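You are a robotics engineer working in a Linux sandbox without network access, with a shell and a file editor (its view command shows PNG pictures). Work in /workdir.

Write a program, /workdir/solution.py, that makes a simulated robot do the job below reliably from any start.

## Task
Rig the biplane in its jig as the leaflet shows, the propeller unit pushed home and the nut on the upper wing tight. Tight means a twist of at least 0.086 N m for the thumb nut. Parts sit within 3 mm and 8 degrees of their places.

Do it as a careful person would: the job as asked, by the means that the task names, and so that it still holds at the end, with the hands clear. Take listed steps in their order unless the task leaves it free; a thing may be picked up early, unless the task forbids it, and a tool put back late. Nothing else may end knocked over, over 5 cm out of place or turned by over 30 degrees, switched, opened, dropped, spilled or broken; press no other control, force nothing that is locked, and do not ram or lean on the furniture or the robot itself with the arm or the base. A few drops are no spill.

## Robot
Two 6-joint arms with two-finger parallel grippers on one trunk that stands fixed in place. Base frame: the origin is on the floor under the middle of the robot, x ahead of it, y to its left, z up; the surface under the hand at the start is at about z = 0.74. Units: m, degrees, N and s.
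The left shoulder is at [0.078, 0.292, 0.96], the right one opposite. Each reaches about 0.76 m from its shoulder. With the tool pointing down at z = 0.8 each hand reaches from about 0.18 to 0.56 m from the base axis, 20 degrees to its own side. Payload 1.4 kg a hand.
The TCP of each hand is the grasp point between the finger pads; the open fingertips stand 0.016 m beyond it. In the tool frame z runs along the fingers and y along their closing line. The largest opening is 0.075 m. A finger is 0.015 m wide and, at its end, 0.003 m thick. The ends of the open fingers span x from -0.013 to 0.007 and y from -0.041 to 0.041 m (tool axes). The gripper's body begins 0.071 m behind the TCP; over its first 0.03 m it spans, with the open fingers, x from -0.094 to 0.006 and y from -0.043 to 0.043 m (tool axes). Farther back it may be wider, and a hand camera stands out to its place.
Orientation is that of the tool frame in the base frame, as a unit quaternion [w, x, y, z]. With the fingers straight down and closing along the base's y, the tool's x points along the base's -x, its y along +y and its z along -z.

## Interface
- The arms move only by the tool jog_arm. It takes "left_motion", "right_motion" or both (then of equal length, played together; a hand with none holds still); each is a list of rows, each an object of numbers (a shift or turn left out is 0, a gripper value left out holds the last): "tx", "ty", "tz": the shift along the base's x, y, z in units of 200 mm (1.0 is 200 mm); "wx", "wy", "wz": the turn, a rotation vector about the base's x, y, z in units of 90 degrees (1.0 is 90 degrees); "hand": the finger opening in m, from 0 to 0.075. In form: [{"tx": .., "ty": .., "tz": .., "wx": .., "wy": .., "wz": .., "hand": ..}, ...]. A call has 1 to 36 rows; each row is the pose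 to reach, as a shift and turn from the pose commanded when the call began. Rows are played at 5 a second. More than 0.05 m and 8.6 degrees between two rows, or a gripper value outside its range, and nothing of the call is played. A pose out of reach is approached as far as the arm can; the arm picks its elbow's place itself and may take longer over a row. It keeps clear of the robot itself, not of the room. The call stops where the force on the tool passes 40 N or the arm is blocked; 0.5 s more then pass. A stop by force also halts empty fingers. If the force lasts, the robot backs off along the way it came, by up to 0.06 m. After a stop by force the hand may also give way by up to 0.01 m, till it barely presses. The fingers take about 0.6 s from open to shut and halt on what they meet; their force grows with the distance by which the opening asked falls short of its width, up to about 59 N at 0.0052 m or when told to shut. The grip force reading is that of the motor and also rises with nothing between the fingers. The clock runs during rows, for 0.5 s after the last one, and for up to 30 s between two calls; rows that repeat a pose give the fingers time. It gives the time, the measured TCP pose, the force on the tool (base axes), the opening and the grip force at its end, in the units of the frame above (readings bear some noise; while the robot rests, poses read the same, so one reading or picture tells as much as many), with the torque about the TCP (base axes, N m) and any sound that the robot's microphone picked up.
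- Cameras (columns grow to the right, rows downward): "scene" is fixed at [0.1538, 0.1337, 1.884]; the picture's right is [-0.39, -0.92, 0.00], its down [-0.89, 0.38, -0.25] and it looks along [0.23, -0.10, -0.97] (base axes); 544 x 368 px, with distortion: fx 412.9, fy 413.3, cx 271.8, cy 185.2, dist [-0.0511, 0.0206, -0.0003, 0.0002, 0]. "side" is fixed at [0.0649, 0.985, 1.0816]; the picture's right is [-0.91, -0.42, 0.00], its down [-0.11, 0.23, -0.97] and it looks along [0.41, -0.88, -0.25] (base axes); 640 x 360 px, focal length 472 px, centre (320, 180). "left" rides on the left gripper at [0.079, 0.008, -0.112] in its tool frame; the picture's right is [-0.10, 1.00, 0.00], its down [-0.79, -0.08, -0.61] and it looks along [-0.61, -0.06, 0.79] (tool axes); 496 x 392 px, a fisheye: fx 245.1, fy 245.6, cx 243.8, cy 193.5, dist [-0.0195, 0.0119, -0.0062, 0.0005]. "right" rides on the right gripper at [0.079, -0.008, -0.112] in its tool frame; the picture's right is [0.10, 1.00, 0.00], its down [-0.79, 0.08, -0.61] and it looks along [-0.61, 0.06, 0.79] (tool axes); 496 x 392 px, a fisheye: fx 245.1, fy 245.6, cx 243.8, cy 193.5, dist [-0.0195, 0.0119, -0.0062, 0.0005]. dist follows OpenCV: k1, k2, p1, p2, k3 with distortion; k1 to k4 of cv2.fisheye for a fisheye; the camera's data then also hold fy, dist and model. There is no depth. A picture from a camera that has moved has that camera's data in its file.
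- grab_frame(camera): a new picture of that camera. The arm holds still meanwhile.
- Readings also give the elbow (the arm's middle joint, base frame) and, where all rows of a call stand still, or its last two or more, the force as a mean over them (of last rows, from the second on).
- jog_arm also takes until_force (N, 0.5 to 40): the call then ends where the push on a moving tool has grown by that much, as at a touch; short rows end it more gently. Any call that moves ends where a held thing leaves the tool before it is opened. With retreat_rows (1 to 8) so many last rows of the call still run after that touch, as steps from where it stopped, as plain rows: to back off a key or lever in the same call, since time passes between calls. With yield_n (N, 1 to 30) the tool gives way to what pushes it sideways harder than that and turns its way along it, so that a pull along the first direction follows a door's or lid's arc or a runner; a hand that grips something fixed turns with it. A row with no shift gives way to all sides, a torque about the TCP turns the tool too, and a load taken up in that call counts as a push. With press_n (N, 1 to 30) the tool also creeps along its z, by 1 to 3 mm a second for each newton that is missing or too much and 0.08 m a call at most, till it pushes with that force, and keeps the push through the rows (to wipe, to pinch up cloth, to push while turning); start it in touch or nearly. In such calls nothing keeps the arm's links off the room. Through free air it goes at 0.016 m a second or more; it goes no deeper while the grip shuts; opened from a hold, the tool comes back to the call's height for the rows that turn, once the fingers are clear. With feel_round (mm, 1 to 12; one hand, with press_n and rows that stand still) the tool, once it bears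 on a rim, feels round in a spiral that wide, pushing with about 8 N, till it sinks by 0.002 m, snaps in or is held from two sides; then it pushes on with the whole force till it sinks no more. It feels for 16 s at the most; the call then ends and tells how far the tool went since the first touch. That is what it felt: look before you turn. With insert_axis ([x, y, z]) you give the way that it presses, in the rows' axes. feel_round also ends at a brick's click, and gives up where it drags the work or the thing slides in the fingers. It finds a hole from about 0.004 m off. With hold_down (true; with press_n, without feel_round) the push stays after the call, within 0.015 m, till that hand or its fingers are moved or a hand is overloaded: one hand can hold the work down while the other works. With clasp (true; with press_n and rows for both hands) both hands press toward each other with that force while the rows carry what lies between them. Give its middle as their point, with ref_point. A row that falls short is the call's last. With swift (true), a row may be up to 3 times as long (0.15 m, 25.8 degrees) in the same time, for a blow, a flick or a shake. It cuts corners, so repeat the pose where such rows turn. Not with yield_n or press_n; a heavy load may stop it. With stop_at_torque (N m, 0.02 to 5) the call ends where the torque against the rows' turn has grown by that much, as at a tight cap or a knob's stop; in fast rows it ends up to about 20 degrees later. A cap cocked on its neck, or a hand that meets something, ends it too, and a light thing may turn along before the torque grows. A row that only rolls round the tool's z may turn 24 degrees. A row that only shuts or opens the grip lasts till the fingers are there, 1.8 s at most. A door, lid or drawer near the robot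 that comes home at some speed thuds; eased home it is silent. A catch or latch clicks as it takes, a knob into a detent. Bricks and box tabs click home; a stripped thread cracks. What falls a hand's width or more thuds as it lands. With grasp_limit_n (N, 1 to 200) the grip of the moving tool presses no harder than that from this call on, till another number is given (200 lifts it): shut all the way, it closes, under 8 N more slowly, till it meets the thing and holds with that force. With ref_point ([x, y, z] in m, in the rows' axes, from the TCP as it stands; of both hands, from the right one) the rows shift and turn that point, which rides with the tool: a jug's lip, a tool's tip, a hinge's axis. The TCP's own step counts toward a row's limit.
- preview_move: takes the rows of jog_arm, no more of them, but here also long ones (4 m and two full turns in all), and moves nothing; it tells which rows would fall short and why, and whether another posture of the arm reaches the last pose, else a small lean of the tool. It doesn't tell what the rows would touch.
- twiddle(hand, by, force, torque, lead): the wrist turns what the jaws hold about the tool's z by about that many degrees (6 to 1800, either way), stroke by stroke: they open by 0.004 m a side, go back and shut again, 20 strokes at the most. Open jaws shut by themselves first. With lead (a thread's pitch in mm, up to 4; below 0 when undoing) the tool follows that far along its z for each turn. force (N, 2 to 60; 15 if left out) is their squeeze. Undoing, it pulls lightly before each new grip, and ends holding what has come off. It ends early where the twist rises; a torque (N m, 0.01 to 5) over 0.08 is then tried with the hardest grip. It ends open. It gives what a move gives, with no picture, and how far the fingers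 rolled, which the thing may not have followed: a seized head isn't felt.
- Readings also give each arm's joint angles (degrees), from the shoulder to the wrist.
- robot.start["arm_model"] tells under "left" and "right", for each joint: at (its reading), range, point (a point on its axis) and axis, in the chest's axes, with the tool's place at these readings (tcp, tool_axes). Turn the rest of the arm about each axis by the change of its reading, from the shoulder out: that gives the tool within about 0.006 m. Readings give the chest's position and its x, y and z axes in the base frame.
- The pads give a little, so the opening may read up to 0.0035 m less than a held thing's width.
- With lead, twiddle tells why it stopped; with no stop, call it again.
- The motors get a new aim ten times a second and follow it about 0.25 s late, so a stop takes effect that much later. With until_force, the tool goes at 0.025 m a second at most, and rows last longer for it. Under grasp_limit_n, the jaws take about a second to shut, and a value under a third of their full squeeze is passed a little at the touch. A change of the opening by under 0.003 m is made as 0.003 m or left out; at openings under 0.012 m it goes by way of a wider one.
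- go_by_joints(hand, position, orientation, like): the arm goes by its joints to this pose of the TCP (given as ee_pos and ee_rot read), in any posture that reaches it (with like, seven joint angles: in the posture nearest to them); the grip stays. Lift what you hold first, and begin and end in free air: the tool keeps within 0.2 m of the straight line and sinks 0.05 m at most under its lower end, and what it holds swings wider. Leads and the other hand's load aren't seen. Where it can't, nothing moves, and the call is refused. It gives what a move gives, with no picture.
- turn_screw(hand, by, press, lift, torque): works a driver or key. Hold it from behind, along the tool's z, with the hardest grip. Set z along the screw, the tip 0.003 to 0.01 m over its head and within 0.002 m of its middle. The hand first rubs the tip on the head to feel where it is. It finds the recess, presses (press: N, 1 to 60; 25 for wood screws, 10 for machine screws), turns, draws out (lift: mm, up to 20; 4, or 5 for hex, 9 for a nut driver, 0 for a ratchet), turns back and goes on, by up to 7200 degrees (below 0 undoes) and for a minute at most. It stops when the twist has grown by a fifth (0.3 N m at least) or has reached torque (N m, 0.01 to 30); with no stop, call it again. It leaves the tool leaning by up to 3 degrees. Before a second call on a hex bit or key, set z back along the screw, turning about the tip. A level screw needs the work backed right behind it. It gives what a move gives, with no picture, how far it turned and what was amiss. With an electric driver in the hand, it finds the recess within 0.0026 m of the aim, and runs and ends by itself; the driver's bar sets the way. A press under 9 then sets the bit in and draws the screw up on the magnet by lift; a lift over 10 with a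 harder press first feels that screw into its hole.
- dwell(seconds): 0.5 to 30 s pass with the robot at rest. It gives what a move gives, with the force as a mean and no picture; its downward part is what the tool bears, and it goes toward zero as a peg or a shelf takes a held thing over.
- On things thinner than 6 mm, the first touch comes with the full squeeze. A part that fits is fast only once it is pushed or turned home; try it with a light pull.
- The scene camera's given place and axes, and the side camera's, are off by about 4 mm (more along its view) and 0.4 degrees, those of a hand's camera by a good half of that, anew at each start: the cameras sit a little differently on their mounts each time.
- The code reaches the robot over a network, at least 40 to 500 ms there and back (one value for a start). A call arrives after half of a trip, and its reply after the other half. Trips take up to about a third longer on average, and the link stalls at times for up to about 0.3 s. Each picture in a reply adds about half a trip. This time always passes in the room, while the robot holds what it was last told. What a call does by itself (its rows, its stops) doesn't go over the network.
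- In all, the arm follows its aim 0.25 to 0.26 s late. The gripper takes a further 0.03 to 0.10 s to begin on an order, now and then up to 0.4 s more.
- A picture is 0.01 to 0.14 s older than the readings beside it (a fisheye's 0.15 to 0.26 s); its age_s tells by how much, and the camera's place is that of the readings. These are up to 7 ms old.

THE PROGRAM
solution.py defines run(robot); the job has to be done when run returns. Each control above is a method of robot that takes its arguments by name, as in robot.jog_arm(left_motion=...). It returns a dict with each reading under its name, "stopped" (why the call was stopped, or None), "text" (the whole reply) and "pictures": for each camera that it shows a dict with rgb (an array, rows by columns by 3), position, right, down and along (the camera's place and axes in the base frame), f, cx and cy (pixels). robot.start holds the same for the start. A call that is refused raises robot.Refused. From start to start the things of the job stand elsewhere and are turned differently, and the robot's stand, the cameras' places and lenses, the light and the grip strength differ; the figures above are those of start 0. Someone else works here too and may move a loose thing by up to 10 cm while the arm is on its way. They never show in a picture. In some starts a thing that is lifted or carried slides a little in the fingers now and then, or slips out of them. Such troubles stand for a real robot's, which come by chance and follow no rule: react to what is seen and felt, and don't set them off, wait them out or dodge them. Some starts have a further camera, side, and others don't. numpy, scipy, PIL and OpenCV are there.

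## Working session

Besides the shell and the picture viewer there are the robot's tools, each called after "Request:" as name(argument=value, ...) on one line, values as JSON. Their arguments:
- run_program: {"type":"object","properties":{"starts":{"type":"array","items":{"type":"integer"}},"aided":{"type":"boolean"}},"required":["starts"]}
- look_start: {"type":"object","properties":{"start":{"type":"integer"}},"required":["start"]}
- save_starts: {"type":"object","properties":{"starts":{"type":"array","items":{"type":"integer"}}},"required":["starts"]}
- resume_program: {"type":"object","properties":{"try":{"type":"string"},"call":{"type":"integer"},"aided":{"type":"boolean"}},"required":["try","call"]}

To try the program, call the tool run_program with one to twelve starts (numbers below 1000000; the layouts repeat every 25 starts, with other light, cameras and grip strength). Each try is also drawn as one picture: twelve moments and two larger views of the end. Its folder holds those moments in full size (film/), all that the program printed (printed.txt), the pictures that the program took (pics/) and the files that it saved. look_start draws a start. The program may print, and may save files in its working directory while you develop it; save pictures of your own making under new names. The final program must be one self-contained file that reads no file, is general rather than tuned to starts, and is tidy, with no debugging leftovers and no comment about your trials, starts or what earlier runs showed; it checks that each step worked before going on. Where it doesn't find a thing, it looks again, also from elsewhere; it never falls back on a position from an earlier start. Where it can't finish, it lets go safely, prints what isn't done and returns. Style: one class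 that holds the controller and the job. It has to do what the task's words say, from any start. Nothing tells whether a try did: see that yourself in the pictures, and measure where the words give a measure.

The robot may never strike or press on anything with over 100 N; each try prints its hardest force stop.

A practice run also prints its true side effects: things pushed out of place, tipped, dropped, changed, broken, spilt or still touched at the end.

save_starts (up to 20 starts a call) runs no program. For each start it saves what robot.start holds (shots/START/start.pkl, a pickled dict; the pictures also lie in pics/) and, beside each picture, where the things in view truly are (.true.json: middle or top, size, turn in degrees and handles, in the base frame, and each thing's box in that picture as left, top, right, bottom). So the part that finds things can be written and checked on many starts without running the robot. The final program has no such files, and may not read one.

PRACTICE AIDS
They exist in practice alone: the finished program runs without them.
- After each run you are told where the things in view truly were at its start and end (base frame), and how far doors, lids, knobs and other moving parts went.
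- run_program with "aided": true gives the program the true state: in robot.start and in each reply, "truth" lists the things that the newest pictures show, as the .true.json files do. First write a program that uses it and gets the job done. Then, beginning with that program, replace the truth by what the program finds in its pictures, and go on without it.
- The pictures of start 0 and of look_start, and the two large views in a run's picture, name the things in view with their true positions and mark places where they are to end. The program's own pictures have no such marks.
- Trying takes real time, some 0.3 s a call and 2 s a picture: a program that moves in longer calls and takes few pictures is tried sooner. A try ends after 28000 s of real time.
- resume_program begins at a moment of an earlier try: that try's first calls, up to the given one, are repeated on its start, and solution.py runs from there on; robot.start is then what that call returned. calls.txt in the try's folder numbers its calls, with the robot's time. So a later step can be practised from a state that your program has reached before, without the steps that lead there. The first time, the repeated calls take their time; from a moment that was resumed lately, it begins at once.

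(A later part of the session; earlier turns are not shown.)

View /workdir/v/a.png

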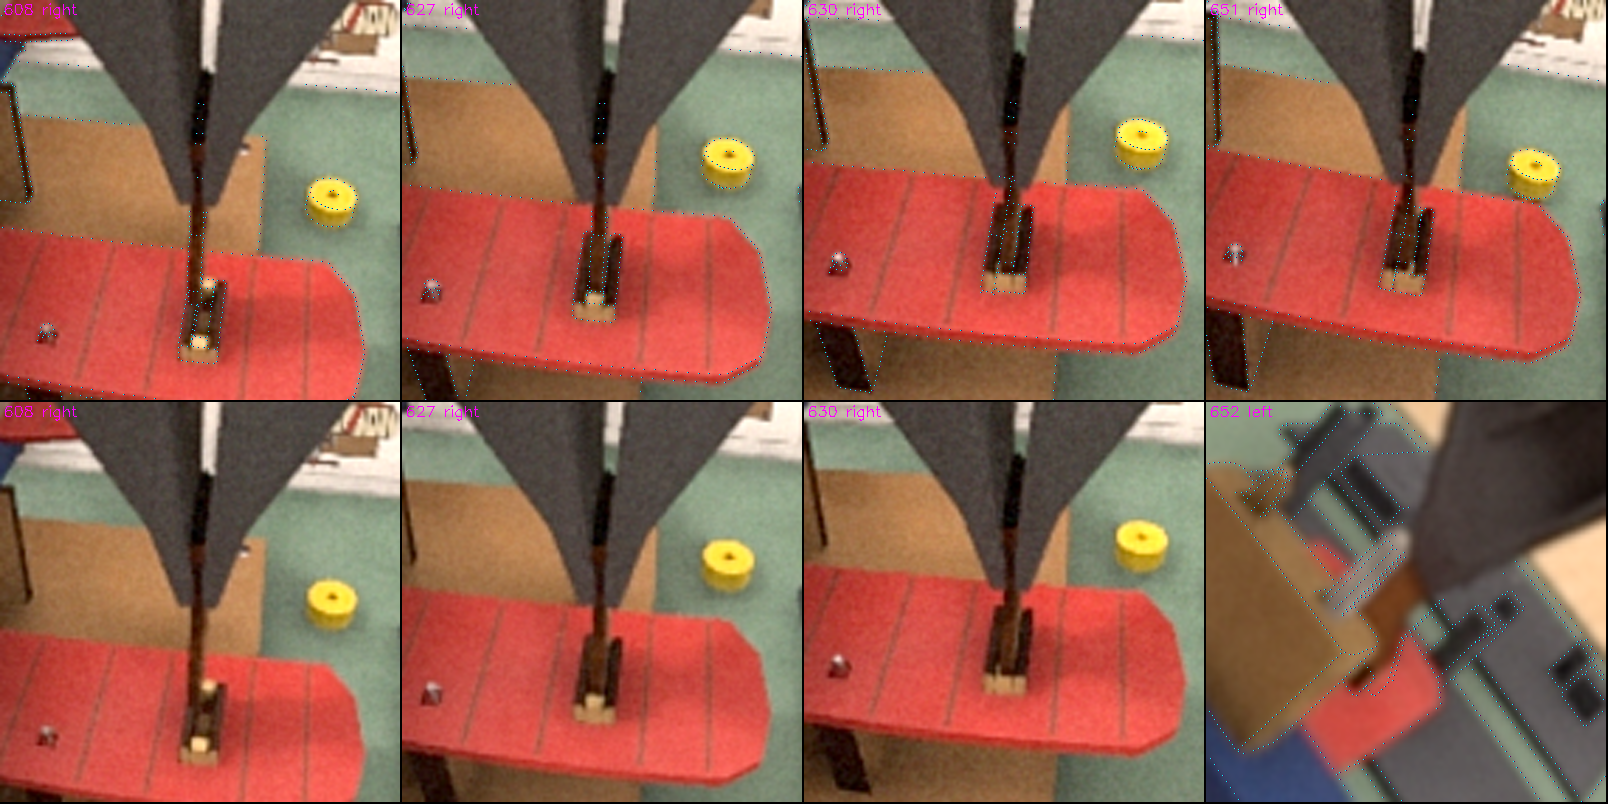

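```bash
cd /workdir; ls; wc -l src/*.py; cat src/g_hold.py
```

```text
build.py
fit.json
lib
pics
runs
shots
solution.py
src
start0
tools
v
   188 src/a_geometry.py
   271 src/b_models.py
   251 src/c_vision.py
    94 src/d_kit.py
   436 src/e_sense.py
   233 src/f_move.py
   653 src/g_hold.py
    87 src/g_nut.py
   284 src/h_job.py
   182 src/z_dev.py
  2679 total

    # ---- fine moves

    def slide(self, hand, goal, pace=0.3):
        """Takes the tool to a pose in a straight line."""
        start = self.where(hand + " tool")
        way = difference(goal, start)
        shares = np.linspace(0, 1, int(norm(way[:3]) / 0.01) + 2)[1:]
        tools = shifted(np.tile(start, (len(shares), 1, 1)), shares[:, None] * way)
        return self.glide(hand, [self.nearest(hand, tool) for tool in tools], pace)

    def nearest(self, hand, tool):
        """The posture within the joints' ranges that brings the tool nearest to a pose, rather turned than shifted."""
        q, start = self.reach(hand, tool), np.clip(self.arms[hand].q, JOINT_LOW, JOINT_HIGH)
        if joint_room(q) > 0:
            return q
        return least_squares(lambda q: difference(tool, self.frames(hand, q)[6]) / six(1, 0.6), start, bounds=(JOINT_LOW, JOINT_HIGH), max_nfev=30).x

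    def nudge(self, hand, step):
        """Moves joints a little, each by a short pulse beyond its friction, and learns how strong that has to be."""
        arm, ways = self.arms[hand], np.sign(step)
        before, side = arm.q, ((ways > 0).astype(int), np.arange(6))
        self.send(hand, [before + ways * arm.pulses[side] + step / PULSE_GAIN, before + step + arm.bias])
        moved = (arm.q - before) * ways
        change = 0.4 * (np.abs(step) - moved) / PULSE_GAIN + 0.15 * DEG * (moved < 0.04 * DEG)
        arm.pulses[side] = np.clip(arm.pulses[side] + np.abs(ways) * change, 0.5 * PULSE, 1.7 * PULSE)
        self.learn_creep(hand, (arm.q - before) * (step == 0))

    def correct(self, hand, goal, weights, tolerance, joints=range(6)):
        """Nudges the joints that promise most, unless the tool is at a pose already.  The weights rate a motion about the origin."""
        arm, frames = self.arms[hand], self.frames(hand)
        miss = weights @ lever(-frames[6, :3, 3]) @ difference(goal, frames[6])
        if norm(miss) < tolerance:
            return True
        slopes, choices = weights @ screws(frames), []
        sizes = (slopes**2).sum(0)
        for used in np.array(list(itertools.product(*((0, 1) if j in joints else (0,) for j in range(6))))[1:]):
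            part = slopes * used
            step = np.linalg.solve(part.T @ part + np.diag(0.03 * sizes + 1e-7), part.T @ miss)
            choices.append((norm(miss - slopes @ step)**2 + sizes @ (used * SCATTER**2 + 0.03 * step**2), step))
        step = min(choices, key=lambda choice: choice[0])[1]
        if np.abs(step).max() > 0.9 * DEG or step[1]:
            self.glide(hand, [arm.q + step], 0.3)
        else:
            self.nudge(hand, step)
        return False

    def settle(self, hand, goal, tolerance):
        """Takes the tool to a pose in a straight line and corrects what is left."""
        self.slide(hand, goal)
        weights = np.diag([1, 1, 1, 0.03, 0.03, 0.03]) @ lever(goal[:3, 3])
        return any(self.correct(hand, goal, weights, tolerance) for _ in range(5))

    # ---- choosing grips

    def grips(self, name, u):
        """Ways to hold a part, made from numbers between -1 and 1: the tool's poses in the part's frame, and what speaks against them."""
        sites = PARTS[name].sites
        centre, spread, yaw, count, width, slant, cost, roll = (np.array(column, float)[pick(u[:, 0], len(sites))] for column in zip(*sites))
        centre, depth, tilt = (centre + u[:, 1:4] * spread) * MM, 4.5 + 8.5 * u[:, 4], u[:, 5] * slant
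        aligned = turned(Z, (yaw + 360 * pick(u[:, 6], count) / count) * DEG) @ turned(X, roll * DEG) @ turned(Y, np.pi * (1 + u[:, 7]))
        turn, axis = turned(Y, tilt * DEG) @ aligned, aligned[:, :3, 1]
        tool = pose(centre) @ turn @ pose(np.c_[2 - 0.15 * depth + 3 * u[:, 8], 0 * depth, -depth] * MM)
        tip = depth + np.abs((turn[:, :3, 2] * axis).sum(1)) * width / 2
        cost = cost + 0.5 * (u[:, 1:4]**2 * (spread > 0)).sum(1) + (tilt / 9)**2 + (np.maximum(tip - 7, 0) / 4)**2 + 0.5 * u[:, 8]**2
        return Bag(tool=tool, centre=centre, axis=axis, width=width * MM, cost=np.where(tip < 13.5, cost, np.inf))

    def graspable(self, name, grips):
        """Which grips touch their part with the pads alone, with the jaws shut on it or open, and don't reach far over a sheet."""
        drawn = apply(grips.tool @ pose(-0.027 * Z), self.pieces[0].shape.skin * (X + Z))
        good = (grips.width > 5 * MM) | ~touches(self.shapes[name], drawn, 0).any(1)
        for piece in self.pieces:
            margin = 0.3 * piece.shape.spacing
            for extra in (margin + 0.8 * MM, 0.009)[:1 + abs(piece.jaw)] if piece.link == 6 else ():
                places = grips.tool[good] @ pose(np.multiply.outer(piece.jaw * (grips.width[good] / 2 + extra), Y))
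                good[good] = ~touches(self.shapes[name], apply(places, piece.shape.skin), margin).any(1)
        return good

    def may_do(self, tools, widths, hands, terrain):
        """A quick test of poses of the tool: which are in reach of their hands and keep the gripper's corners off the terrain."""
        good = tools[:, 2, 2] < 0.3
        for piece in (piece for piece in self.pieces if piece.link == 6):
            corners = piece.shape.corners + np.multiply.outer(piece.jaw * (widths[good, None] / 2 + 0.008), Y)
            points = corners @ tools[good, :3, :3].swapaxes(1, 2) + tools[good, None, :3, 3]
            good[good] = (points[..., 2] > height_at(terrain, points) - 0.5 * MM).all(1)
        for h, hand in enumerate(HANDS):
            k = good & (hands == h)
            good[k] = joint_room(self.reach(hand, tools[k])) > 0
        return good

    def rate(self, hand, tools, widths, end):
        """What speaks against having the tool at these poses at one end of a carry; 100 or more where it can't be done."""
        q, backed, risen = (self.reach(hand, t) for t in (tools, tools @ pose(-0.03 * Z), pose(end.rise) @ tools))
        room = np.minimum(leeway(q), leeway(risen))
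        cost = end.care * (np.clip(9 - room / DEG, 0, 9) / 3)**2 + 1.5 * (1 + tools[:, 2, 2]) + 3
        free = np.minimum(room, joint_room(backed)) > 0
        free[free] = self.fits(hand, q[free], end.terrain, -6 * MM, widths[free], False)
        cost += 10 * ~free
        for extra in (0, 0.016):
            widths = np.minimum(widths + extra, OPEN)
            free[free] = self.fits(hand, q[free], end.terrain, 1 * MM, widths[free], False, 0.5 * MM)
        for before in (backed, risen)[:1 + (end.rise[2] < 0.01)]:
            free[free] = self.fits(hand, before[free], end.terrain, 3 * MM, widths[free], False)
        cost += 100 * ~free
        for margin, floor in ((3 * MM, 1.7 * MM), (6 * MM, 3 * MM)):
            free[free] = self.fits(hand, q[free], end.terrain, margin, widths[free], False, floor)
            cost -= 1.5 * free
        return cost

    def carries(self, name, hints=(), **ends):
        """Searches hands and grips that suit the start of a carry, its end or both, at any of their poses.  Gives all found, the best first.

        Hints are the numbers of carries that are known to suit the end."""
        shape, (axis, count, flips) = self.shapes[name], PARTS[name].symmetry
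        pairs, idle = max([len(side.places) for side in ends.values()] + [1]), np.array([load in (None, name) for load in self.held()])
        u, found = self.rng.uniform(-1, 1, (25000, 19)), None
        if len(hints):
            u[:1500] = np.where(np.isin(np.arange(19), (10, 11, 12, 13, 14, 15)), u[:1500], self.rng.choice(hints, 1500))
        for spread in (0.3, 0.2, 0.15, 0.1, 0.06, 0):
            c = self.grips(name, u)
            c.u, c.hand, c.pair, c.twin = u, pick(u[:, 9], 2), pick(u[:, 10], pairs), turned(axis, 2 * np.pi * pick(u[:, 11], count) / count)
            if flips:
                flipped = turned(X, np.pi * pick(u[:, 12], 2) * (abs(self.where(name)[2, 2]) < 0.9))
                c.twin = pose(shape.middle) @ c.twin @ flipped @ pose(-shape.middle)
            c.start, c.end = np.tile(self.where(name), (len(u), 1, 1)), self.target(name) @ c.twin
            c = subset(c, np.isfinite(c.cost) & idle[c.hand])
            for key, side in ends.items():
                places = side.places[c.pair % len(side.places)] @ (c.twin if key == "end" else np.eye(4))
                tilt = c.u[:, 16:19] if key == "end" else c.u[:, 13:16]
                askew = shifted(places @ pose(c.centre), np.c_[0 * tilt, tilt**3 * side.slack * DEG]) @ pose(-c.centre)
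                if key == "end":
                    askew[:, 2, 3] += apply(places, shape.corners)[..., 2].min(1) - apply(askew, shape.corners)[..., 2].min(1)
                vars(c)[key], c.cost = askew, c.cost + 3 * (tilt**6).sum(1) * (side.slack > 0)
                c = subset(c, self.may_do(askew @ c.tool, c.width, c.hand, side.terrain))
            c = subset(c, slice(3000 if found is None and len(ends) < 2 else 1000))
            c = subset(c, self.graspable(name, c))
            for (h, hand), (key, side) in itertools.product(enumerate(HANDS), ends.items()):
                k = c.hand == h
                c.cost[k] += self.rate(hand, vars(c)[key][k] @ c.tool[k], c.width[k], side)
            found = c if found is None else joined(c, found)
            found = subset(found, np.argsort(found.cost))
            if (found.cost < 2).sum() > 15 * np.sqrt(pairs):
                break
            u = self.rng.uniform(-1, 1, (6000 if (found.cost < 100).any() else 50000, 19))
            if len(found.cost):
                elite = found.u[np.argsort(found.cost + self.rng.uniform(0, 20 * spread, len(found.cost)))[:80]]
                mutants = np.clip(self.rng.choice(elite, 5000) + spread * self.rng.normal(size=(5000, 19)) * self.rng.random((5000, 1)) * 1.5, -1, 1)
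                u[:5000] = np.where(self.rng.random(mutants.shape) < 0.05 + 0.5 * (np.arange(19) == 10), u[:5000], mutants)
        return subset(found, found.cost < 100)

    def varied(self, grips, count):
        """Some of the better grips of each hand, unlike each other."""
        cells = np.c_[grips.hand, grips.tool[:, :3, 2] / 0.2, grips.tool[:, :3, 0], grips.tool[:, :3, 3] / 0.008]
        grips = subset(grips, np.unique(np.rint(cells), axis=0, return_index=True)[1])
        order = np.argsort(grips.cost + self.rng.uniform(0, 3, len(grips.cost)))
        return subset(grips, np.concatenate([order[grips.hand[order] == h][:count] for h in (0, 1)]))

    def passes(self, givers, takers):
        """What speaks against passing a part from each of some grips to each of some others, mostly how near the grippers come."""
        def skins(grips):
            return np.concatenate([apply(grips.tool @ pose(np.multiply.outer(piece.jaw * (grips.width / 2 + extra), Y)), piece.shape.skin[::2])
                                   for piece in self.pieces if piece.link == 6 for extra in (0, 0.008)[:1 + abs(piece.jaw)]], 1)

        facing = -givers.tool[:, :3, 2] @ takers.tool[:, :3, 2].T
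        gaps, others = 0.02 * ((givers.hand[:, None] != takers.hand) & (-0.3 < facing) & (facing < 0.72)), skins(takers)
        for row, points in zip(gaps, skins(givers)):
            tree = cKDTree(points)
            for some in (slice(None, None, 12), slice(None)):
                k = row > 0.008
                row[k] = np.minimum(tree.query(others[k, some], distance_upper_bound=0.02)[0], 0.02).min(1)
        return np.where(gaps > 0.008, PASS + ((0.02 - gaps) / 0.006)**2 + 5 * np.maximum(facing - 0.4, 0), np.inf)

    def meeting(self, carry):
        """A posture in which one hand can offer its part to the other for some grip, if there is one."""
        n, terrain, taker = 12000, self.terrain(), HANDS[carry.hand]
        giver, turns = OTHER[taker], Rotation.from_quat(self.rng.normal(size=(n, 4))).as_rotvec()
        places = self.where("jig") @ pose(self.rng.uniform((-0.11, -0.24, 0.1), (0.06, 0.24, 0.26), (n, 3)), turns)
        q = [self.reach(hand, tools @ pose(-back * Z))
             for hand, tools in ((giver, self.tool_for(giver, places)), (taker, places @ carry.tool)) for back in (0, 0.03)]
        room = np.min([leeway(postures) for postures in q], 0)
        costs = (np.maximum(20 - room / DEG, 0) / 4)**2 + 10 * places[:, 2, 3] + 20 * height_at(terrain, places[:, :3, 3], 0.03)
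        k = np.flatnonzero(room > 6 * DEG)
        k = k[np.argsort(costs[k])][:80]
        k = k[self.fits(giver, q[0][k], terrain, 0.02) & self.fits(giver, q[1][k], terrain, 0.02) & self.fits(taker, q[3][k], terrain, 0.02)]
        return next((q[0][i] for i in k[:8] if self.apart(taker, q[3][[i]], 0.012, q[0][i], min(carry.width + 0.016, OPEN))[0]), None)

    def relay(self, name, start, end):
        """Plans to pass a part from hand to hand, once or twice, till the grip suits its seat.  Gives the next step, if any."""
        lasts, middles = self.varied(self.carries(name, end=end), 50), self.varied(self.carries(name), 200)
        middles.cost += (self.passes(middles, lasts) + lasts.cost).min(1, initial=np.inf)
        onward, giver = joined(lasts, middles), self.holder(name)
        if not giver:
            firsts = self.varied(self.carries(name, start=start), 60)
            totals = firsts.cost + (self.passes(firsts, onward) + onward.cost).min(1, initial=np.inf)
            return [Bag(**vars(subset(firsts, i)), total=totals[i], goal="hand") for i in np.argsort(totals)[:1] if totals[i] < 100]
        held = Bag(hand=np.array([HANDS.index(giver)]), width=np.array([self.arms[giver].width]), tool=self.tool_for(giver, pose())[None])
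        totals = self.passes(held, onward)[0] + onward.cost
        for i in np.argsort(totals)[:min((totals < 100).sum(), 60)]:
            carry = Bag(**vars(subset(onward, i)), total=totals[i], goal="seat" if i < len(lasts.cost) else "hand")
            carry.meeting = self.meeting(carry)
            if carry.meeting is not None:
                return [carry]
        return []

    def stopovers(self, name, terrain):
        """Places where a part can wait for another grip, no more than a quarter turn from how it lies now."""
        top, *others = PARTS[name].ups
        rightness = self.where(name)[2, :3] @ top
        sides = [up for up in others if abs(np.dot(up, top)) < 0.5 and rightness < 0.5]
        ups = sides if sides and rightness < -0.5 else [top] + sides
        return np.concatenate([self.spots(name, terrain, up)[:60 // len(ups)] for up in ups])

    def spots(self, name, terrain, up):
        """Free places on the bench or the rack where a part can lie with some side up."""
        n, shape, standing = 4000, self.shapes[name], upright(up)
        points = apply(standing, shape.skin)
        feet = points[points[:, 2] < points[:, 2].min() + 1.5 * MM]
< truncated lines 242-433 >
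...end(hand, list(np.linspace(arm.command, goal, 5)[1:]) + list(goal + trembles)[:24 * (shake > 0)] + [goal])

    def stops(self, name):
        """Poses of shut fingers, in the frame of what bears a seat, that keep the plane from tipping under a push there:
        just over a side that would rise or just under an edge that would sink."""
        n, seat = 40000, SEATS[name]
        pivot, patches = seat.seesaw[0], self.rng.choice(seat.seesaw[1:].reshape(-1, 2, 3), n)
        spots, outward = self.rng.uniform(patches.min(1), patches.max(1)), unit((seat.at - pivot) * (X + Y))
        ratios = (seat.at - pivot) @ outward / ((pivot - spots) @ outward)
        under, (headings, rolls), share = ratios < 0, self.rng.uniform(-np.pi, np.pi, (2, n)), self.rng.random(n)
        leans = np.where(under, 60 + 22 * share, 78 * np.sqrt(share)) * DEG
        rolls = np.where(under, 0.15 * rolls + 0.85 * np.sign(rolls) * np.pi / 2, rolls)
        tools = turned(Z, headings) @ turned(Y, np.pi - leans) @ turned(Z, rolls)
        tips = apply(tools, FINGERTIP)
        tools[:, :3, 3] = spots - np.where(under[:, None], tips.mean(1), tips[np.arange(n), tips[..., 2].argmin(1)]) + 1.3 * MM * Z
        backs = apply(tools[under], FINGER_BACKS)
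        covered = touches(self.shapes[seat.on], backs * (X + Y) + 1 * MM * Z, 0)
        tools[under, 2, 3] -= np.where(covered, backs[..., 2], -1).max(1) + 1.6 * MM
        away = np.where(under[:, None], -unit(tools[:, :3, 2] * (X + Y)), Z)
        return Bag(tool=tools, spot=spots, ratio=np.abs(ratios), away=away, room=np.where(under, 0.019, 0.003))

    def guard(self, hand, name):
        """Keeps the plane from tipping when a part is pushed in, with the hand's camera on the seat.  Gives the shift that ends this."""
        stops, on, other, terrain = self.stops(name), SEATS[name].on, OTHER[hand], self.terrain()

        def tools(k, lifts):
            return self.where(on) @ pose(lifts[k, None] * stops.away[k]) @ stops.tool[k]

        q, near, far = (self.reach(hand, tools(slice(None), lifts)) for lifts in (0 * stops.room, stops.room, stops.room + 0.012))
        k = np.flatnonzero(np.minimum(joint_room(q), joint_room(far)) > 5 * DEG)
        k = k[self.fits(hand, near[k], terrain, 5 * MM, 0, floor=2 * MM)]
        candidates = k[self.fits(hand, q[k], self.terrain(*PLANE), 5 * MM, 0)]
        for gap in (0.018, 0.012, 0.007):
            k = candidates
            for postures, other_q in ((q, None), (far, None), (q, self.reach(other, self.aim(other, 0)))):
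                k = k[self.apart(hand, postures[k], gap, other_q, 0)]
            if len(k) > 8:
                break
        twists = screws(self.frames(hand, q[k]))
        levers = twists[:, 2] + np.cross(twists[:, 3:].swapaxes(1, 2), apply(self.where(on), stops.spot[k])[:, None])[..., 2]
        gives = stops.ratio[k] * (1.3 * MM + 2.5 * stops.ratio[k] * (levers**2 / STIFFNESS).sum(1))
        firm = np.argsort(gives * self.rng.uniform(1, 2.5, len(k)))[:40]
        costs = self.doubts_from(hand, q[k[firm]], self.mouth(name), [name], on) + 0.15 * gives[firm]
        log("guard", len(k), gap, np.sort(costs)[:3] / MM, gives[firm][np.argsort(costs)][:3] / MM)
        best = next((i for i in k[firm][np.argsort(costs)][:4] if self.travel(hand, far[i], 0)), None)
        if best is None:
            return None
        for lifts, tolerance in ((stops.room + 0.005, 2.5 * MM), (0 * stops.room, 1.2 * MM)):
            self.look(hand)
            self.settle(hand, tools(best, lifts), tolerance)
        log("guarding at", stops.spot[best] / MM, "way", stops.tool[best, :3, 2], mmdeg(difference(self.where(hand + " tool"), tools(best, lifts))))
        return self.where(on)[:3, :3] @ stops.away[best] * (stops.room[best] + 0.012)

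    def press(self, name, spot, force):
        """Pushes a part home at a spot of it, with the tips or the back of shut fingers.  Gives whether they could get there."""
        n, terrain, way = 9000, self.terrain(), SEATS[name].way
        faces, leans = self.rng.integers(len(FINGER_FACES), size=n), np.c_[self.rng.uniform(-1, 1, (n, 2)), np.zeros(n)]
        touches, limits = np.array([upright(normal) @ pose(np.multiply(place, -MM)) for place, normal, _ in FINGER_FACES]), np.array([face[2] for face in FINGER_FACES])
        tools = (pose(spot) @ inverse(upright(way)) @ pose(turn=leans * limits[faces, None] * DEG)
                 @ turned(Z, self.rng.uniform(-np.pi, np.pi, n)) @ touches[faces])
        for hand in (hand for hand in self.nearer(self.middle(name)) if not self.arms[hand].load):
            q, near, far = (self.reach(hand, self.where(name) @ pose(-back * way) @ tools) for back in (0, 0.007, 0.018))
            k = np.flatnonzero(np.minimum(joint_room(q), joint_room(far)) > 6 * DEG)
            k = k[self.fits(hand, near[k], terrain, 2 * MM, 0) & self.fits(hand, far[k], terrain, 7 * MM, 0)]
            k = k[np.argsort(norm(leans[k]) + 1.5 * (faces[k] > 0))][:4]
            best = next((i for i in k if self.clear(hand) and self.travel(hand, far[i], 0)), None)
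            if best is None:
                continue
            log("press", hand, faces[best], leans[best], q[best] / DEG)
            for back in (0.012, 0.003):
                self.look(hand)
                self.settle(hand, self.where(name) @ pose(-back * way) @ tools[best], 0.4 * MM + 0.15 * back)
            self.slide(hand, self.seat_of(name) @ pose(1 * MM * way) @ tools[best])
            point, heading = apply(self.where(name), spot), self.seat_of(name)[:3, :3] @ unit(way - 0.1 * Z)
            self.push(hand, point, min(force, 0.03 / (self.levers(hand, point, heading)**2 / STIFFNESS).sum()) * heading)
            self.relax(hand)
            self.slide(hand, self.seat_of(name) @ pose(-0.018 * way) @ tools[best])
            self.put(name, self.seat_of(name), six(1.5, 2))
            return True
        return False

    def lift(self, hand, shift=0.025 * Z):
        self.slide(hand, pose(shift) @ self.where(hand + " tool"))

    def way_out(self, name):
        """The shifts that get a part clear: out of its seat if it is in there, else upward.
        A fuselage that has ridden up goes back over its seat first, or its wheels would lift the wing."""
        seat, axes = SEATS[name], self.seat_of(name)[:3, :3]
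        aside = self.gaps(name).mean(0) + self.height(name) * seat.way
        if norm(aside) > (16 if name == "fuselage" else 6) * MM or abs(self.height(name)) > seat.depth + 1 * MM:
            return [0.025 * Z]
        return [1.5 * MM * Z - axes @ aside] * int(name == "fuselage" and norm(aside) > 2 * MM) + [-axes @ seat.way * (seat.depth - self.height(name) + 0.012)]

    # ---- fitting

    def aim(self, hand, lift):
        """The pose of the tool that has the part which it holds so far before its seat, as that was while at rest."""
        arm = self.arms[hand]
        return self.tool_for(hand, self.where("jig") @ arm.grip.seat @ pose(-lift * SEATS[arm.load].way) @ arm.grip.end)

    def note_seat(self, hand):
        self.arms[hand].grip.seat = inverse(self.where("jig")) @ self.seat_of(self.arms[hand].load)

    def mouth(self, name):
        seat = SEATS[name]
        return apply(self.seat_of(name), seat.keys.mean(0) - seat.depth * seat.way)

    def gaps(self, name):
        """How far each of a part's key points is from its place, in the seat's axes."""
        return apply(inverse(self.seat_of(name)) @ self.where(name), SEATS[name].keys) - SEATS[name].keys

    def height(self, name):
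        return -self.gaps(name).mean(0) @ SEATS[name].way

    def is_within(self, name, height, aside=2 * MM):
        """Whether a part is in line with its seat and at most so far short of it."""
        gaps, way = self.gaps(name), SEATS[name].way
        return norm(np.cross(gaps, way)).max() < aside and -2 * MM < self.height(name) < height

    def is_home(self, name, slack=1 * MM):
        """Whether a part is as far in its seat as it goes when let go, give or take a slack."""
        seat, tilt = SEATS[name], norm(self.seat_of(name)[:3, 2] - self.where(name)[:3, 2])
        if name == "nut":
            lowest = -1.5 * MM - THREAD * self.turned / THREAD_TURN
            return norm(self.gaps(name)[0, :2]) < 1 * MM + slack and lowest - slack < self.height(name) < seat.rest + slack and tilt < 12 * DEG
        if name == "propeller":
            return self.is_within(name, seat.gate, 2 * MM + slack) and tilt < 12 * DEG
        return self.is_within(name, seat.rest + slack) and (-self.gaps(name) @ seat.way).max() < seat.rest + 1.4 * slack and tilt < 6.5 * DEG

    def is_level(self, slack=1 * MM):
        """Whether the plane rests in its jig."""
        return all(self.is_home(name, slack) for name in itertools.takewhile(self.fitted.__contains__, PLANE))

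    def look_twice(self, hand):
        return [self.look(hand), self.look(OTHER[hand])]

    def entry(self, hand):
        """How the tool moves about the origin when the part in it goes one unit toward its seat by the fewest joints."""
        name, twists = self.arms[hand].load, screws(self.frames(hand))
        way, moves = self.seat_of(name)[:3, :3] @ SEATS[name].way, lever(self.mouth(name)) @ twists
        if SEATS[name].way[2]:
            return twists[:, 1] / (way @ moves[:3, 1])
        return twists[:, [0, 3]] @ np.linalg.solve(moves[:2, [0, 3]], way[:2])

    def line_up(self, hand, depth):
        """Nudges a part, under both cameras, to where its entry leads into a mouth that lies so far before its seat."""
        name = self.arms[hand].load
        seat = SEATS[name]
        for attempt in range(24):
            shots = self.look_twice(hand)
            upset = not self.is_level() or any(LOCKS.get(other) == name and not self.is_home(other, 1.5 * MM) for other in self.fitted)
            if upset or self.belie(shots, name) or self.belie(shots, seat.on) or self.doubt(name, seat.on) > 3 * MM:
                self.show(name, "ABORT level %d upset %d belied %d %d" % (self.is_level(), upset, self.belie(shots, name), self.belie(shots, seat.on)))
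                return False
            self.note_seat(hand)
            way, keys = self.seat_of(name)[:3, :3] @ seat.way, apply(self.where(name), seat.keys)
            moves, entry, tool = np.array([lever(key)[:3] for key in keys]), self.entry(hand), self.where(hand + " tool")
            aside = np.vstack((np.eye(3) - np.outer(way, way)) @ moves) / np.sqrt(len(keys))
            weights = np.vstack([aside, 0.012 * np.eye(6)[3:]]) @ (np.eye(6) - np.outer(entry, way @ moves.mean(0)))
            goal, hover = self.aim(hand, depth), self.height(name) - depth
            self.show(name, "miss %.2f" % (norm(weights @ lever(-tool[:3, 3]) @ difference(goal, tool)) / MM))
            askew = norm(difference(goal, tool)[3:]) > (2.2 + attempt / 2.5) * DEG
            if seat.way[2] and 7.5 * MM < hover < 17 * MM and not askew:
                before = self.arms[hand].q
                self.swing(hand, self.mouth(name), hover - 6.5 * MM, 0)
                self.relax(hand)
                self.learn_creep(hand, (self.arms[hand].q - before) * np.eye(6)[2])
            elif askew or not 1 * MM < hover < 7.5 * MM:
                self.slide(hand, shifted(goal, lever(goal[:3, 3]) @ entry * -MM * (10 if seat.way[2] and hover > 5 * MM else 4.5)))
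            elif self.correct(hand, goal, weights, seat.play * (1 + attempt / 12), (0, 2, 3, 4, 5)):
                return True
        return False

    def watch(self, hand, name):
        """Brings a hand's camera to where it sees a part meet its seat."""
        return any(self.view(hand, self.mouth(name), [name], reference=SEATS[name].on, distances=(far, far + 0.1)) for far in (0.12, 0.22, 0.32))

    def edge_on(self, hand, height):
        """Nudges the part in a hand along its entry till it is only so far short of its seat."""
        name = self.arms[hand].load
        weights = np.diag([1, 1, 0, 0, 0, 0]) @ lever(self.mouth(name))
        for _ in range(int((self.height(name) - height) / (1.5 * MM)) + 2):
            if self.height(name) > height:
                self.correct(hand, self.aim(hand, max(self.height(name) - 2 * MM, height - 0.5 * MM)), weights, 0, (0, 3))
                self.show(name, "edging")

    def work_in(self, hand, force):
        """Shakes the part in a hand while pushing it toward its seat."""
        name = self.arms[hand].load
        self.push(hand, apply(self.where(name), SEATS[name].keys.mean(0)), force * self.seat_of(name)[:3, :3] @ SEATS[name].way, 1)
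        self.relax(hand)
        self.look_twice(hand)
        self.show(name, "shaken")

    def move_in(self, hand, goal):
        self.slide(hand, goal)
        self.look_twice(hand)
        self.show(self.arms[hand].load, "lowered")

    def ease(self, hand, slack):
        """Lets the plane come back if the part in a hand has tipped it by more than a slack.  Gives whether it is level."""
        if not self.is_level(slack):
            self.move_in(hand, self.aim(hand, max(self.height(self.arms[hand].load), 0)))
        return self.is_level(slack)

    def enter(self, hand, depth):
        """Takes the part in a hand through a mouth that lies so far before its seat.  Gives whether it went in."""
        name, inside = self.arms[hand].load, depth - 2 * MM
        if not self.line_up(hand, depth):
            return False
        if SEATS[name].way[2]:
            self.swing(hand, self.mouth(name), self.height(name) - inside + 0.5 * MM, 1)
        else:
            self.edge_on(hand, inside - 1.5 * MM)
        self.relax(hand)
        self.look_twice(hand)
        self.show(name, "swung")
        if SEATS[name].way[2] and not self.is_within(name, inside):
            self.work_in(hand, 1.5)
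        return self.is_within(name, inside)

    def insert(self, hand):
        """Takes the part in a hand into its seat.  Gives whether it is in far enough to be let go."""
        name = self.arms[hand].load
        seat = SEATS[name]
        for attempt in range(6):
            if attempt:
                self.slide(hand, self.aim(hand, seat.depth + 0.007))
            if self.enter(hand, seat.depth):
                break
        else:
            return False
        self.checkpoint("entered " + name)
        for force in (0, 2, 0, 3, 0, 3, 0) if seat.way[2] else (0, 0):
            if self.is_within(name, seat.rest) or self.height(name) > seat.depth - 1 * MM or not self.ease(hand, 3.5 * MM):
                break
            if force and seat.ledge and (-self.gaps(name) @ seat.way).max() > seat.ledge - 2.5 * MM:
                self.move_in(hand, self.aim(hand, seat.ledge + 2 * MM))
                self.enter(hand, seat.ledge)
            elif force:
                self.work_in(hand, force)
            elif self.is_level():
                self.move_in(hand, self.aim(hand, seat.short - 0.7 * MM))
        self.ease(hand, 1 * MM)
        return self.is_within(name, seat.gate, 3 * MM)
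```

```bash
cd /workdir; cat src/h_job.py
```

```text
    # ---- taking stock

    def lay_out(self, origin):
        """Expects the fixtures and the parts in their holders as they belong round a jig at this pose."""
        for name, (_, place, shift, turn) in FIXTURES.items():
            self.put(name, origin @ pose(np.array(place) * MM), six((shift, shift, 0.1), (0.02, 0.02, turn)))
        for name, part in PARTS.items():
            if part.holder:
                self.put(name, self.where(part.holder) @ pose(np.array(part.home) * MM), six((5, 5, 0.3), (1, 1, 2)))

    def find_bench(self):
        """Finds the bench and its fixtures in the scene camera's picture."""
        shot, cell = self.shoot("scene"), 0.004
        floor = np.stack(np.meshgrid(np.arange(0, 1.1, cell), np.arange(-1, 1, cell), [TABLE], indexing="ij"), -1)[:, :, 0]
        pixels = project(shot.lens, apply(inverse(self.where("scene")), floor)).astype(np.float32)
        above = chroma(tone(cv2.remap(shot.image, pixels, None, cv2.INTER_LINEAR, borderMode=cv2.BORDER_REPLICATE))).astype(np.float32)
        patch = np.stack(np.meshgrid(np.arange(-0.2, 0.2, cell), np.arange(-0.52, 0.54, cell), [0], indexing="ij"), -1)[:, :, 0]
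        results = []
        for turn in np.arange(-20, 21, 2) * DEG:
            self.lay_out(turned(Z, turn))
            hit = cast(self.bodies()[0][:len(self.present)], pose((0, 0, 6)), unit(patch.reshape(-1, 3) - 6 * Z))
            colours = np.where(np.isnan(hit.colour), PAINTS["birch"], hit.colour).reshape(patch.shape)
            _, merit, _, (j, i) = cv2.minMaxLoc(cv2.matchTemplate(above, chroma(tone(colours)).astype(np.float32), cv2.TM_CCOEFF_NORMED))
            results.append((merit, turn, floor[i, j] - patch[0, 0]))
        _, turn, place = max(results, key=lambda result: result[0])
        self.lay_out(pose(place, turn * Z))
        self.balance(shot)
        self.forget("leaflet")
        for name in sorted(self.present, key=lambda name: name != "bench"):
            self.fit(shot, [name], 0.3)
        self.balance(shot)
        self.find_leaflet(shot)
        gauge = self.slopes("jig")[[0, 1, 5]]
        gain = self.covariance @ gauge.T @ np.linalg.inv(gauge @ self.covariance @ gauge.T)
        self.covariance = self.covariance - 0.9999 * gain @ gauge @ self.covariance
        return shot

    def find_leaflet(self, shot):
        """Finds the leaflet, which stands somewhere behind the jig, by the bench that it hides."""
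        self.forget("leaflet")
        hit = self.render(shot, 3)
        usable = (hit.body == self.present.index("bench")) & ~hit.vague
        green = hit.seen @ [-0.5, 1, -0.5]
        hidden = np.clip((np.percentile(green[usable], 65) - green) / 0.1 - 1, -1, 1) * usable
        places = self.where("jig") @ pose(self.rng.uniform((0.19, -0.2, 0), (0.3, 0.2, 0), (3000, 3)), self.rng.normal(size=(3000, 1)) * 3 * DEG * Z)
        outlines = project(shot.lens, apply(inverse(self.where("scene")) @ places, self.shapes["leaflet"].corners)) / 3
        merits = []
        for corners in outlines:
            covered = cv2.fillConvexPoly(np.zeros(hit.grid, np.float32), cv2.convexHull(np.int32(16 * corners)), 1, shift=4)
            merits.append(covered.ravel() @ hidden)
        self.put("leaflet", places[np.argmax(merits)], six((6, 6, 0.1), (0.3, 0.3, 2)))
        self.fit(shot, ["leaflet"])

    def take_stock(self):
        """Finds all things and learns the arms' errors from a few views of the fixtures."""
        for hand in HANDS:
            self.resume(hand, PARKED * [np.sign(self.arms[hand].base[1, 3]), 1, 1, 1, 1, 1])
        shot = self.find_bench()
        for name, part in PARTS.items():
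            if not part.holder:
                self.search(shot, name)
                self.unsure.add(name)
        for hand in HANDS:
            self.find_fingers(self.look(hand))
        for hand, fixtures in (("left", ("jig", "rack", "jig", "rack")), ("right", ("jig", "tray", "stand", "tray"))):
            for name, far in zip(fixtures, (0.32, 0.28, 0.24, 0.22)):
                if self.view(hand, self.middle(name), [name, hand + " tool"], distances=(far, far + 0.06)):
                    self.look(hand)
            self.park(hand)
        self.surveyed = True

    # ---- the job

    def nearer(self, point):
        """The hands, the one first whose shoulder is nearer to a point."""
        return sorted(HANDS, key=lambda hand: norm(self.arms[hand].base[:3, 3] - point))

    def inspect(self, name):
        """Has a close look at where a part is believed to be; at a nut on its side, in profile.  Gives whether it is there."""
        for attempt in range(3):
            target, axis = self.middle(name), self.where(name)[:3, 2] * (X + Y) * (name == "nut")
            hand = next((hand for hand in self.nearer(target)
                         if self.clear(hand) and self.view(hand, target, [name], distances=(0.15, 0.28), across=axis)), None)
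            if hand is None:
                return self.sees(self.look("scene"), name)
            shot = self.look(hand)
            if not self.sees(shot, name) or name in self.unsure | {"nut"} and name not in self.fitted and not attempt:
                if not self.search(shot, name, target):
                    return False
                if (self.fit(shot, [name], 0.4) or 0) < 0.4 or norm(self.middle(name) - target) > 0.03:
                    continue
            if self.doubt(name) < 1.5 * MM:
                return True
        return self.sees(self.look(hand), name)

    def find(self, name):
        """Makes sure where a loose part lies, looking all over the bench if need be."""
        if name in self.present and self.inspect(name):
            return
        self.forget(name)
        self.unsure.add(name)
        for hand in HANDS:
            self.park(hand)
        if self.search(self.look("scene"), name) and self.inspect(name):
            return
        for y, x in itertools.product((0, -0.2, 0.2, -0.38, 0.38), (-0.06, 0.16)):
            self.forget(name)
            target = apply(self.where("jig"), (x, y, 0))
            hand = self.nearer(target)[0]
            if self.clear(hand) and self.view(hand, target, [hand + " tool"], distances=(0.25, 0.35)):
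                if self.search(self.look(hand), name) and self.inspect(name):
                    return
        raise RuntimeError(f"the {name} wasn't found")

    def move(self, name, carry):
        """Takes a part and, if it is bound for a spot, puts it there."""
        hand = HANDS[carry.hand]
        if self.take(name, carry) and carry.goal == "spot" and not self.put_down(hand):
            self.set_aside(hand)

    def fetch(self, name):
        """Gets a part into a hand with a grip that suits its seat, by way of other places or grips if need be.  Gives the hand."""
        for _ in range(10):
            hand = self.holder(name)
            if hand and self.arms[hand].grip.tries:
                return hand
            if not hand:
                self.find(name)
            carry = self.plan(name)
            if carry:
                self.move(name, carry)
            elif hand and PARTS[name].holder and self.allows(hand, self.seat_of(name) @ self.arms[hand].grip.end):
                return hand
            elif any(self.held()):
                self.set_aside(max(HANDS, key=lambda hand: (bool(self.arms[hand].load), self.arms[hand].load != name)))
            else:
                break
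        raise RuntimeError(f"the {name} couldn't be gripped")

    def fit_in(self, hand):
        """Takes the part in a hand into its seat, with the other hand's help, and lets go."""
        arm, other = self.arms[hand], OTHER[hand]
        name, seat = arm.load, SEATS[arm.load]
        tries, arm.grip.tries = arm.grip.tries, 0
        self.note_seat(hand)
        if not (self.allows(hand, self.seat_of(name) @ arm.grip.end) and self.clear(hand)
                and self.travel(hand, self.reach(hand, self.aim(hand, seat.depth + 0.012)))):
            raise RuntimeError(f"there is no way to the seat of the {name}")
        arm.grip.tries = max(tries - 1, 0)
        self.look(hand)
        self.watch(other, name)
        if not any([self.sees(shot, name) for shot in self.look_twice(hand)]):
            raise RuntimeError(f"the {name} can't be made out in the hand")
        retreat = self.guard(other, name) if len(seat.seesaw) and not self.arms[other].load else None
        if retreat is not None and self.doubt(name, seat.on) > 2 * MM:
            self.lift(other, retreat)
            self.watch(other, name)
            retreat = None
        self.checkpoint("ready " + name)
        if self.insert(hand):
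            self.checkpoint("inserted " + name)
            self.let_go(hand, six(1, 1.5))
        else:
            self.slide(hand, self.aim(hand, seat.depth + 0.015))
        if retreat is not None:
            self.lift(other, retreat)
        if arm.load:
            raise RuntimeError(f"the {name} didn't go in")

    def mount(self, name):
        """Fits a part and checks that it is home."""
        hand = self.fetch(name)
        self.fit_in(hand)
        self.fitted.append(name)
        if not self.confirm(name, self.look_twice(hand)):
            raise RuntimeError(f"the {name} isn't home")
        self.unsure.discard(name)
        if name == "propeller":
            self.push_home()
        if not self.is_level(1.5 * MM):
            raise RuntimeError("the plane doesn't rest in its jig")
        self.checkpoint("fitted " + name)

    def confirm(self, name, shots):
        """Whether some pictures or a closer look show a fitted part at home.  If not, it counts as loose again."""
        self.show(name, "confirm " + name)
        home = any(self.sees(shot, name) for shot in shots) and self.is_home(name) or self.inspect(name) and self.is_home(name, 1.5 * MM)
        if home:
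            self.put(name, self.where(name), six(0.2, 0.3), SEATS[name].on)
        else:
            self.show(name, "DISPLACED " + name)
            self.fitted.remove(name)
            self.put(name, self.where(name), six(1, 1.5))
        return home

    def push_home(self):
        """Presses on the propeller's spinner till the cowling is at the nose."""
        for _ in range(3):
            if self.press("propeller", SPINNER, 15) and self.inspect("propeller") and self.is_within("propeller", 1.3 * MM):
                return
            self.show("propeller", "pressed")
        if not self.is_within("propeller", 2 * MM):
            raise RuntimeError("the propeller isn't pushed home")

    def make_room(self):
        """Looks up the parts whose places are in doubt, and moves those that would be in the way later on, or out of reach."""
        for name in [name for name in PARTS if name in self.unsure and name not in self.fitted + self.held()]:
            for _ in range(4):
                self.find(name)
                carry = None if PARTS[name].holder else self.plan(name, early=True)
                if carry is None or carry.goal != "spot":
                    break
                self.move(name, carry)
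            self.unsure.discard(name)

    def review(self):
        """Checks those fitted parts that could still be put right.  Gives whether all are home."""
        for hand in HANDS:
            if not self.park(hand):
                self.lift(hand)
        shots = [self.look(hand) for hand in HANDS if self.clear(hand) and self.view(hand, self.mouth("pylon"), self.fitted, distances=(0.22, 0.32))]
        count = len(self.fitted)
        for name in reversed(PARTS):
            if name in self.fitted and LOCKS.get(name) not in self.fitted and not (name == "nut" and self.turned > 2 * STROKE):
                self.confirm(name, shots)
        return len(self.fitted) == count

    def carry_on(self, upset):
        """Does what is left of the job, after a check of the plane if something has gone wrong."""
        if not self.surveyed:
            self.take_stock()
            self.checkpoint("stock")
        if upset and self.fitted:
            self.review()
        for hand, arm in self.arms.items():
            if arm.load and not arm.grip.tries and not PARTS[arm.load].holder:
                self.set_aside(hand)
        for name in PARTS:
            if name not in self.fitted:
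                self.make_room()
                self.mount(name)
        if not self.tight:
            self.tighten()
            self.checkpoint("tight")
        if not self.review():
            raise RuntimeError("a part has left its place")
        if not self.is_within("propeller", 1.3 * MM):
            self.push_home()

    def work(self):
        """Does the job, going on after mishaps, and leaves the hands empty and clear."""
        troubles = []
        while len(troubles) < 20 and not (troubles and troubles.count(troubles[-1]) > 6):
            try:
                self.carry_on(bool(troubles))
                break
            except (RuntimeError, ValueError, self.robot.Refused) as trouble:
                log("TROUBLE", trouble if isinstance(trouble, RuntimeError) else traceback.format_exc())
                self.checkpoint("trouble")
                troubles.append(str(trouble))
        else:
            print("Not done:", ", ".join([f"{name} not fitted" for name in PARTS if name not in self.fitted] + ["nut not tight"] * (not self.tight) + troubles[-1:]))
        for hand in HANDS:
            self.put_away(hand)

    def put_away(self, hand):
        """Empties a hand and takes it clear of the work."""
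        with contextlib.suppress(RuntimeError, ValueError, self.robot.Refused):
            if self.arms[hand].load:
                self.set_aside(hand)
        with contextlib.suppress(RuntimeError, ValueError, self.robot.Refused):
            if self.arms[hand].load:
                over = apply(self.where("jig"), (-0.06, 0.18 * np.sign(self.arms[hand].base[1, 3]), 0.15)) - self.middle(self.arms[hand].load)
                self.travel(hand, self.reach(hand, pose(over) @ self.where(hand + " tool")))
                self.slide(hand, pose((2 * MM - self.clearance(self.arms[hand].load)) * Z) @ self.where(hand + " tool"))
                self.let_go(hand, six(3, 7))
        with contextlib.suppress(RuntimeError, ValueError, self.robot.Refused):
            if not self.park(hand):
                self.lift(hand)
                self.park(hand)


def run(robot):
    Rigger(robot).work()
```

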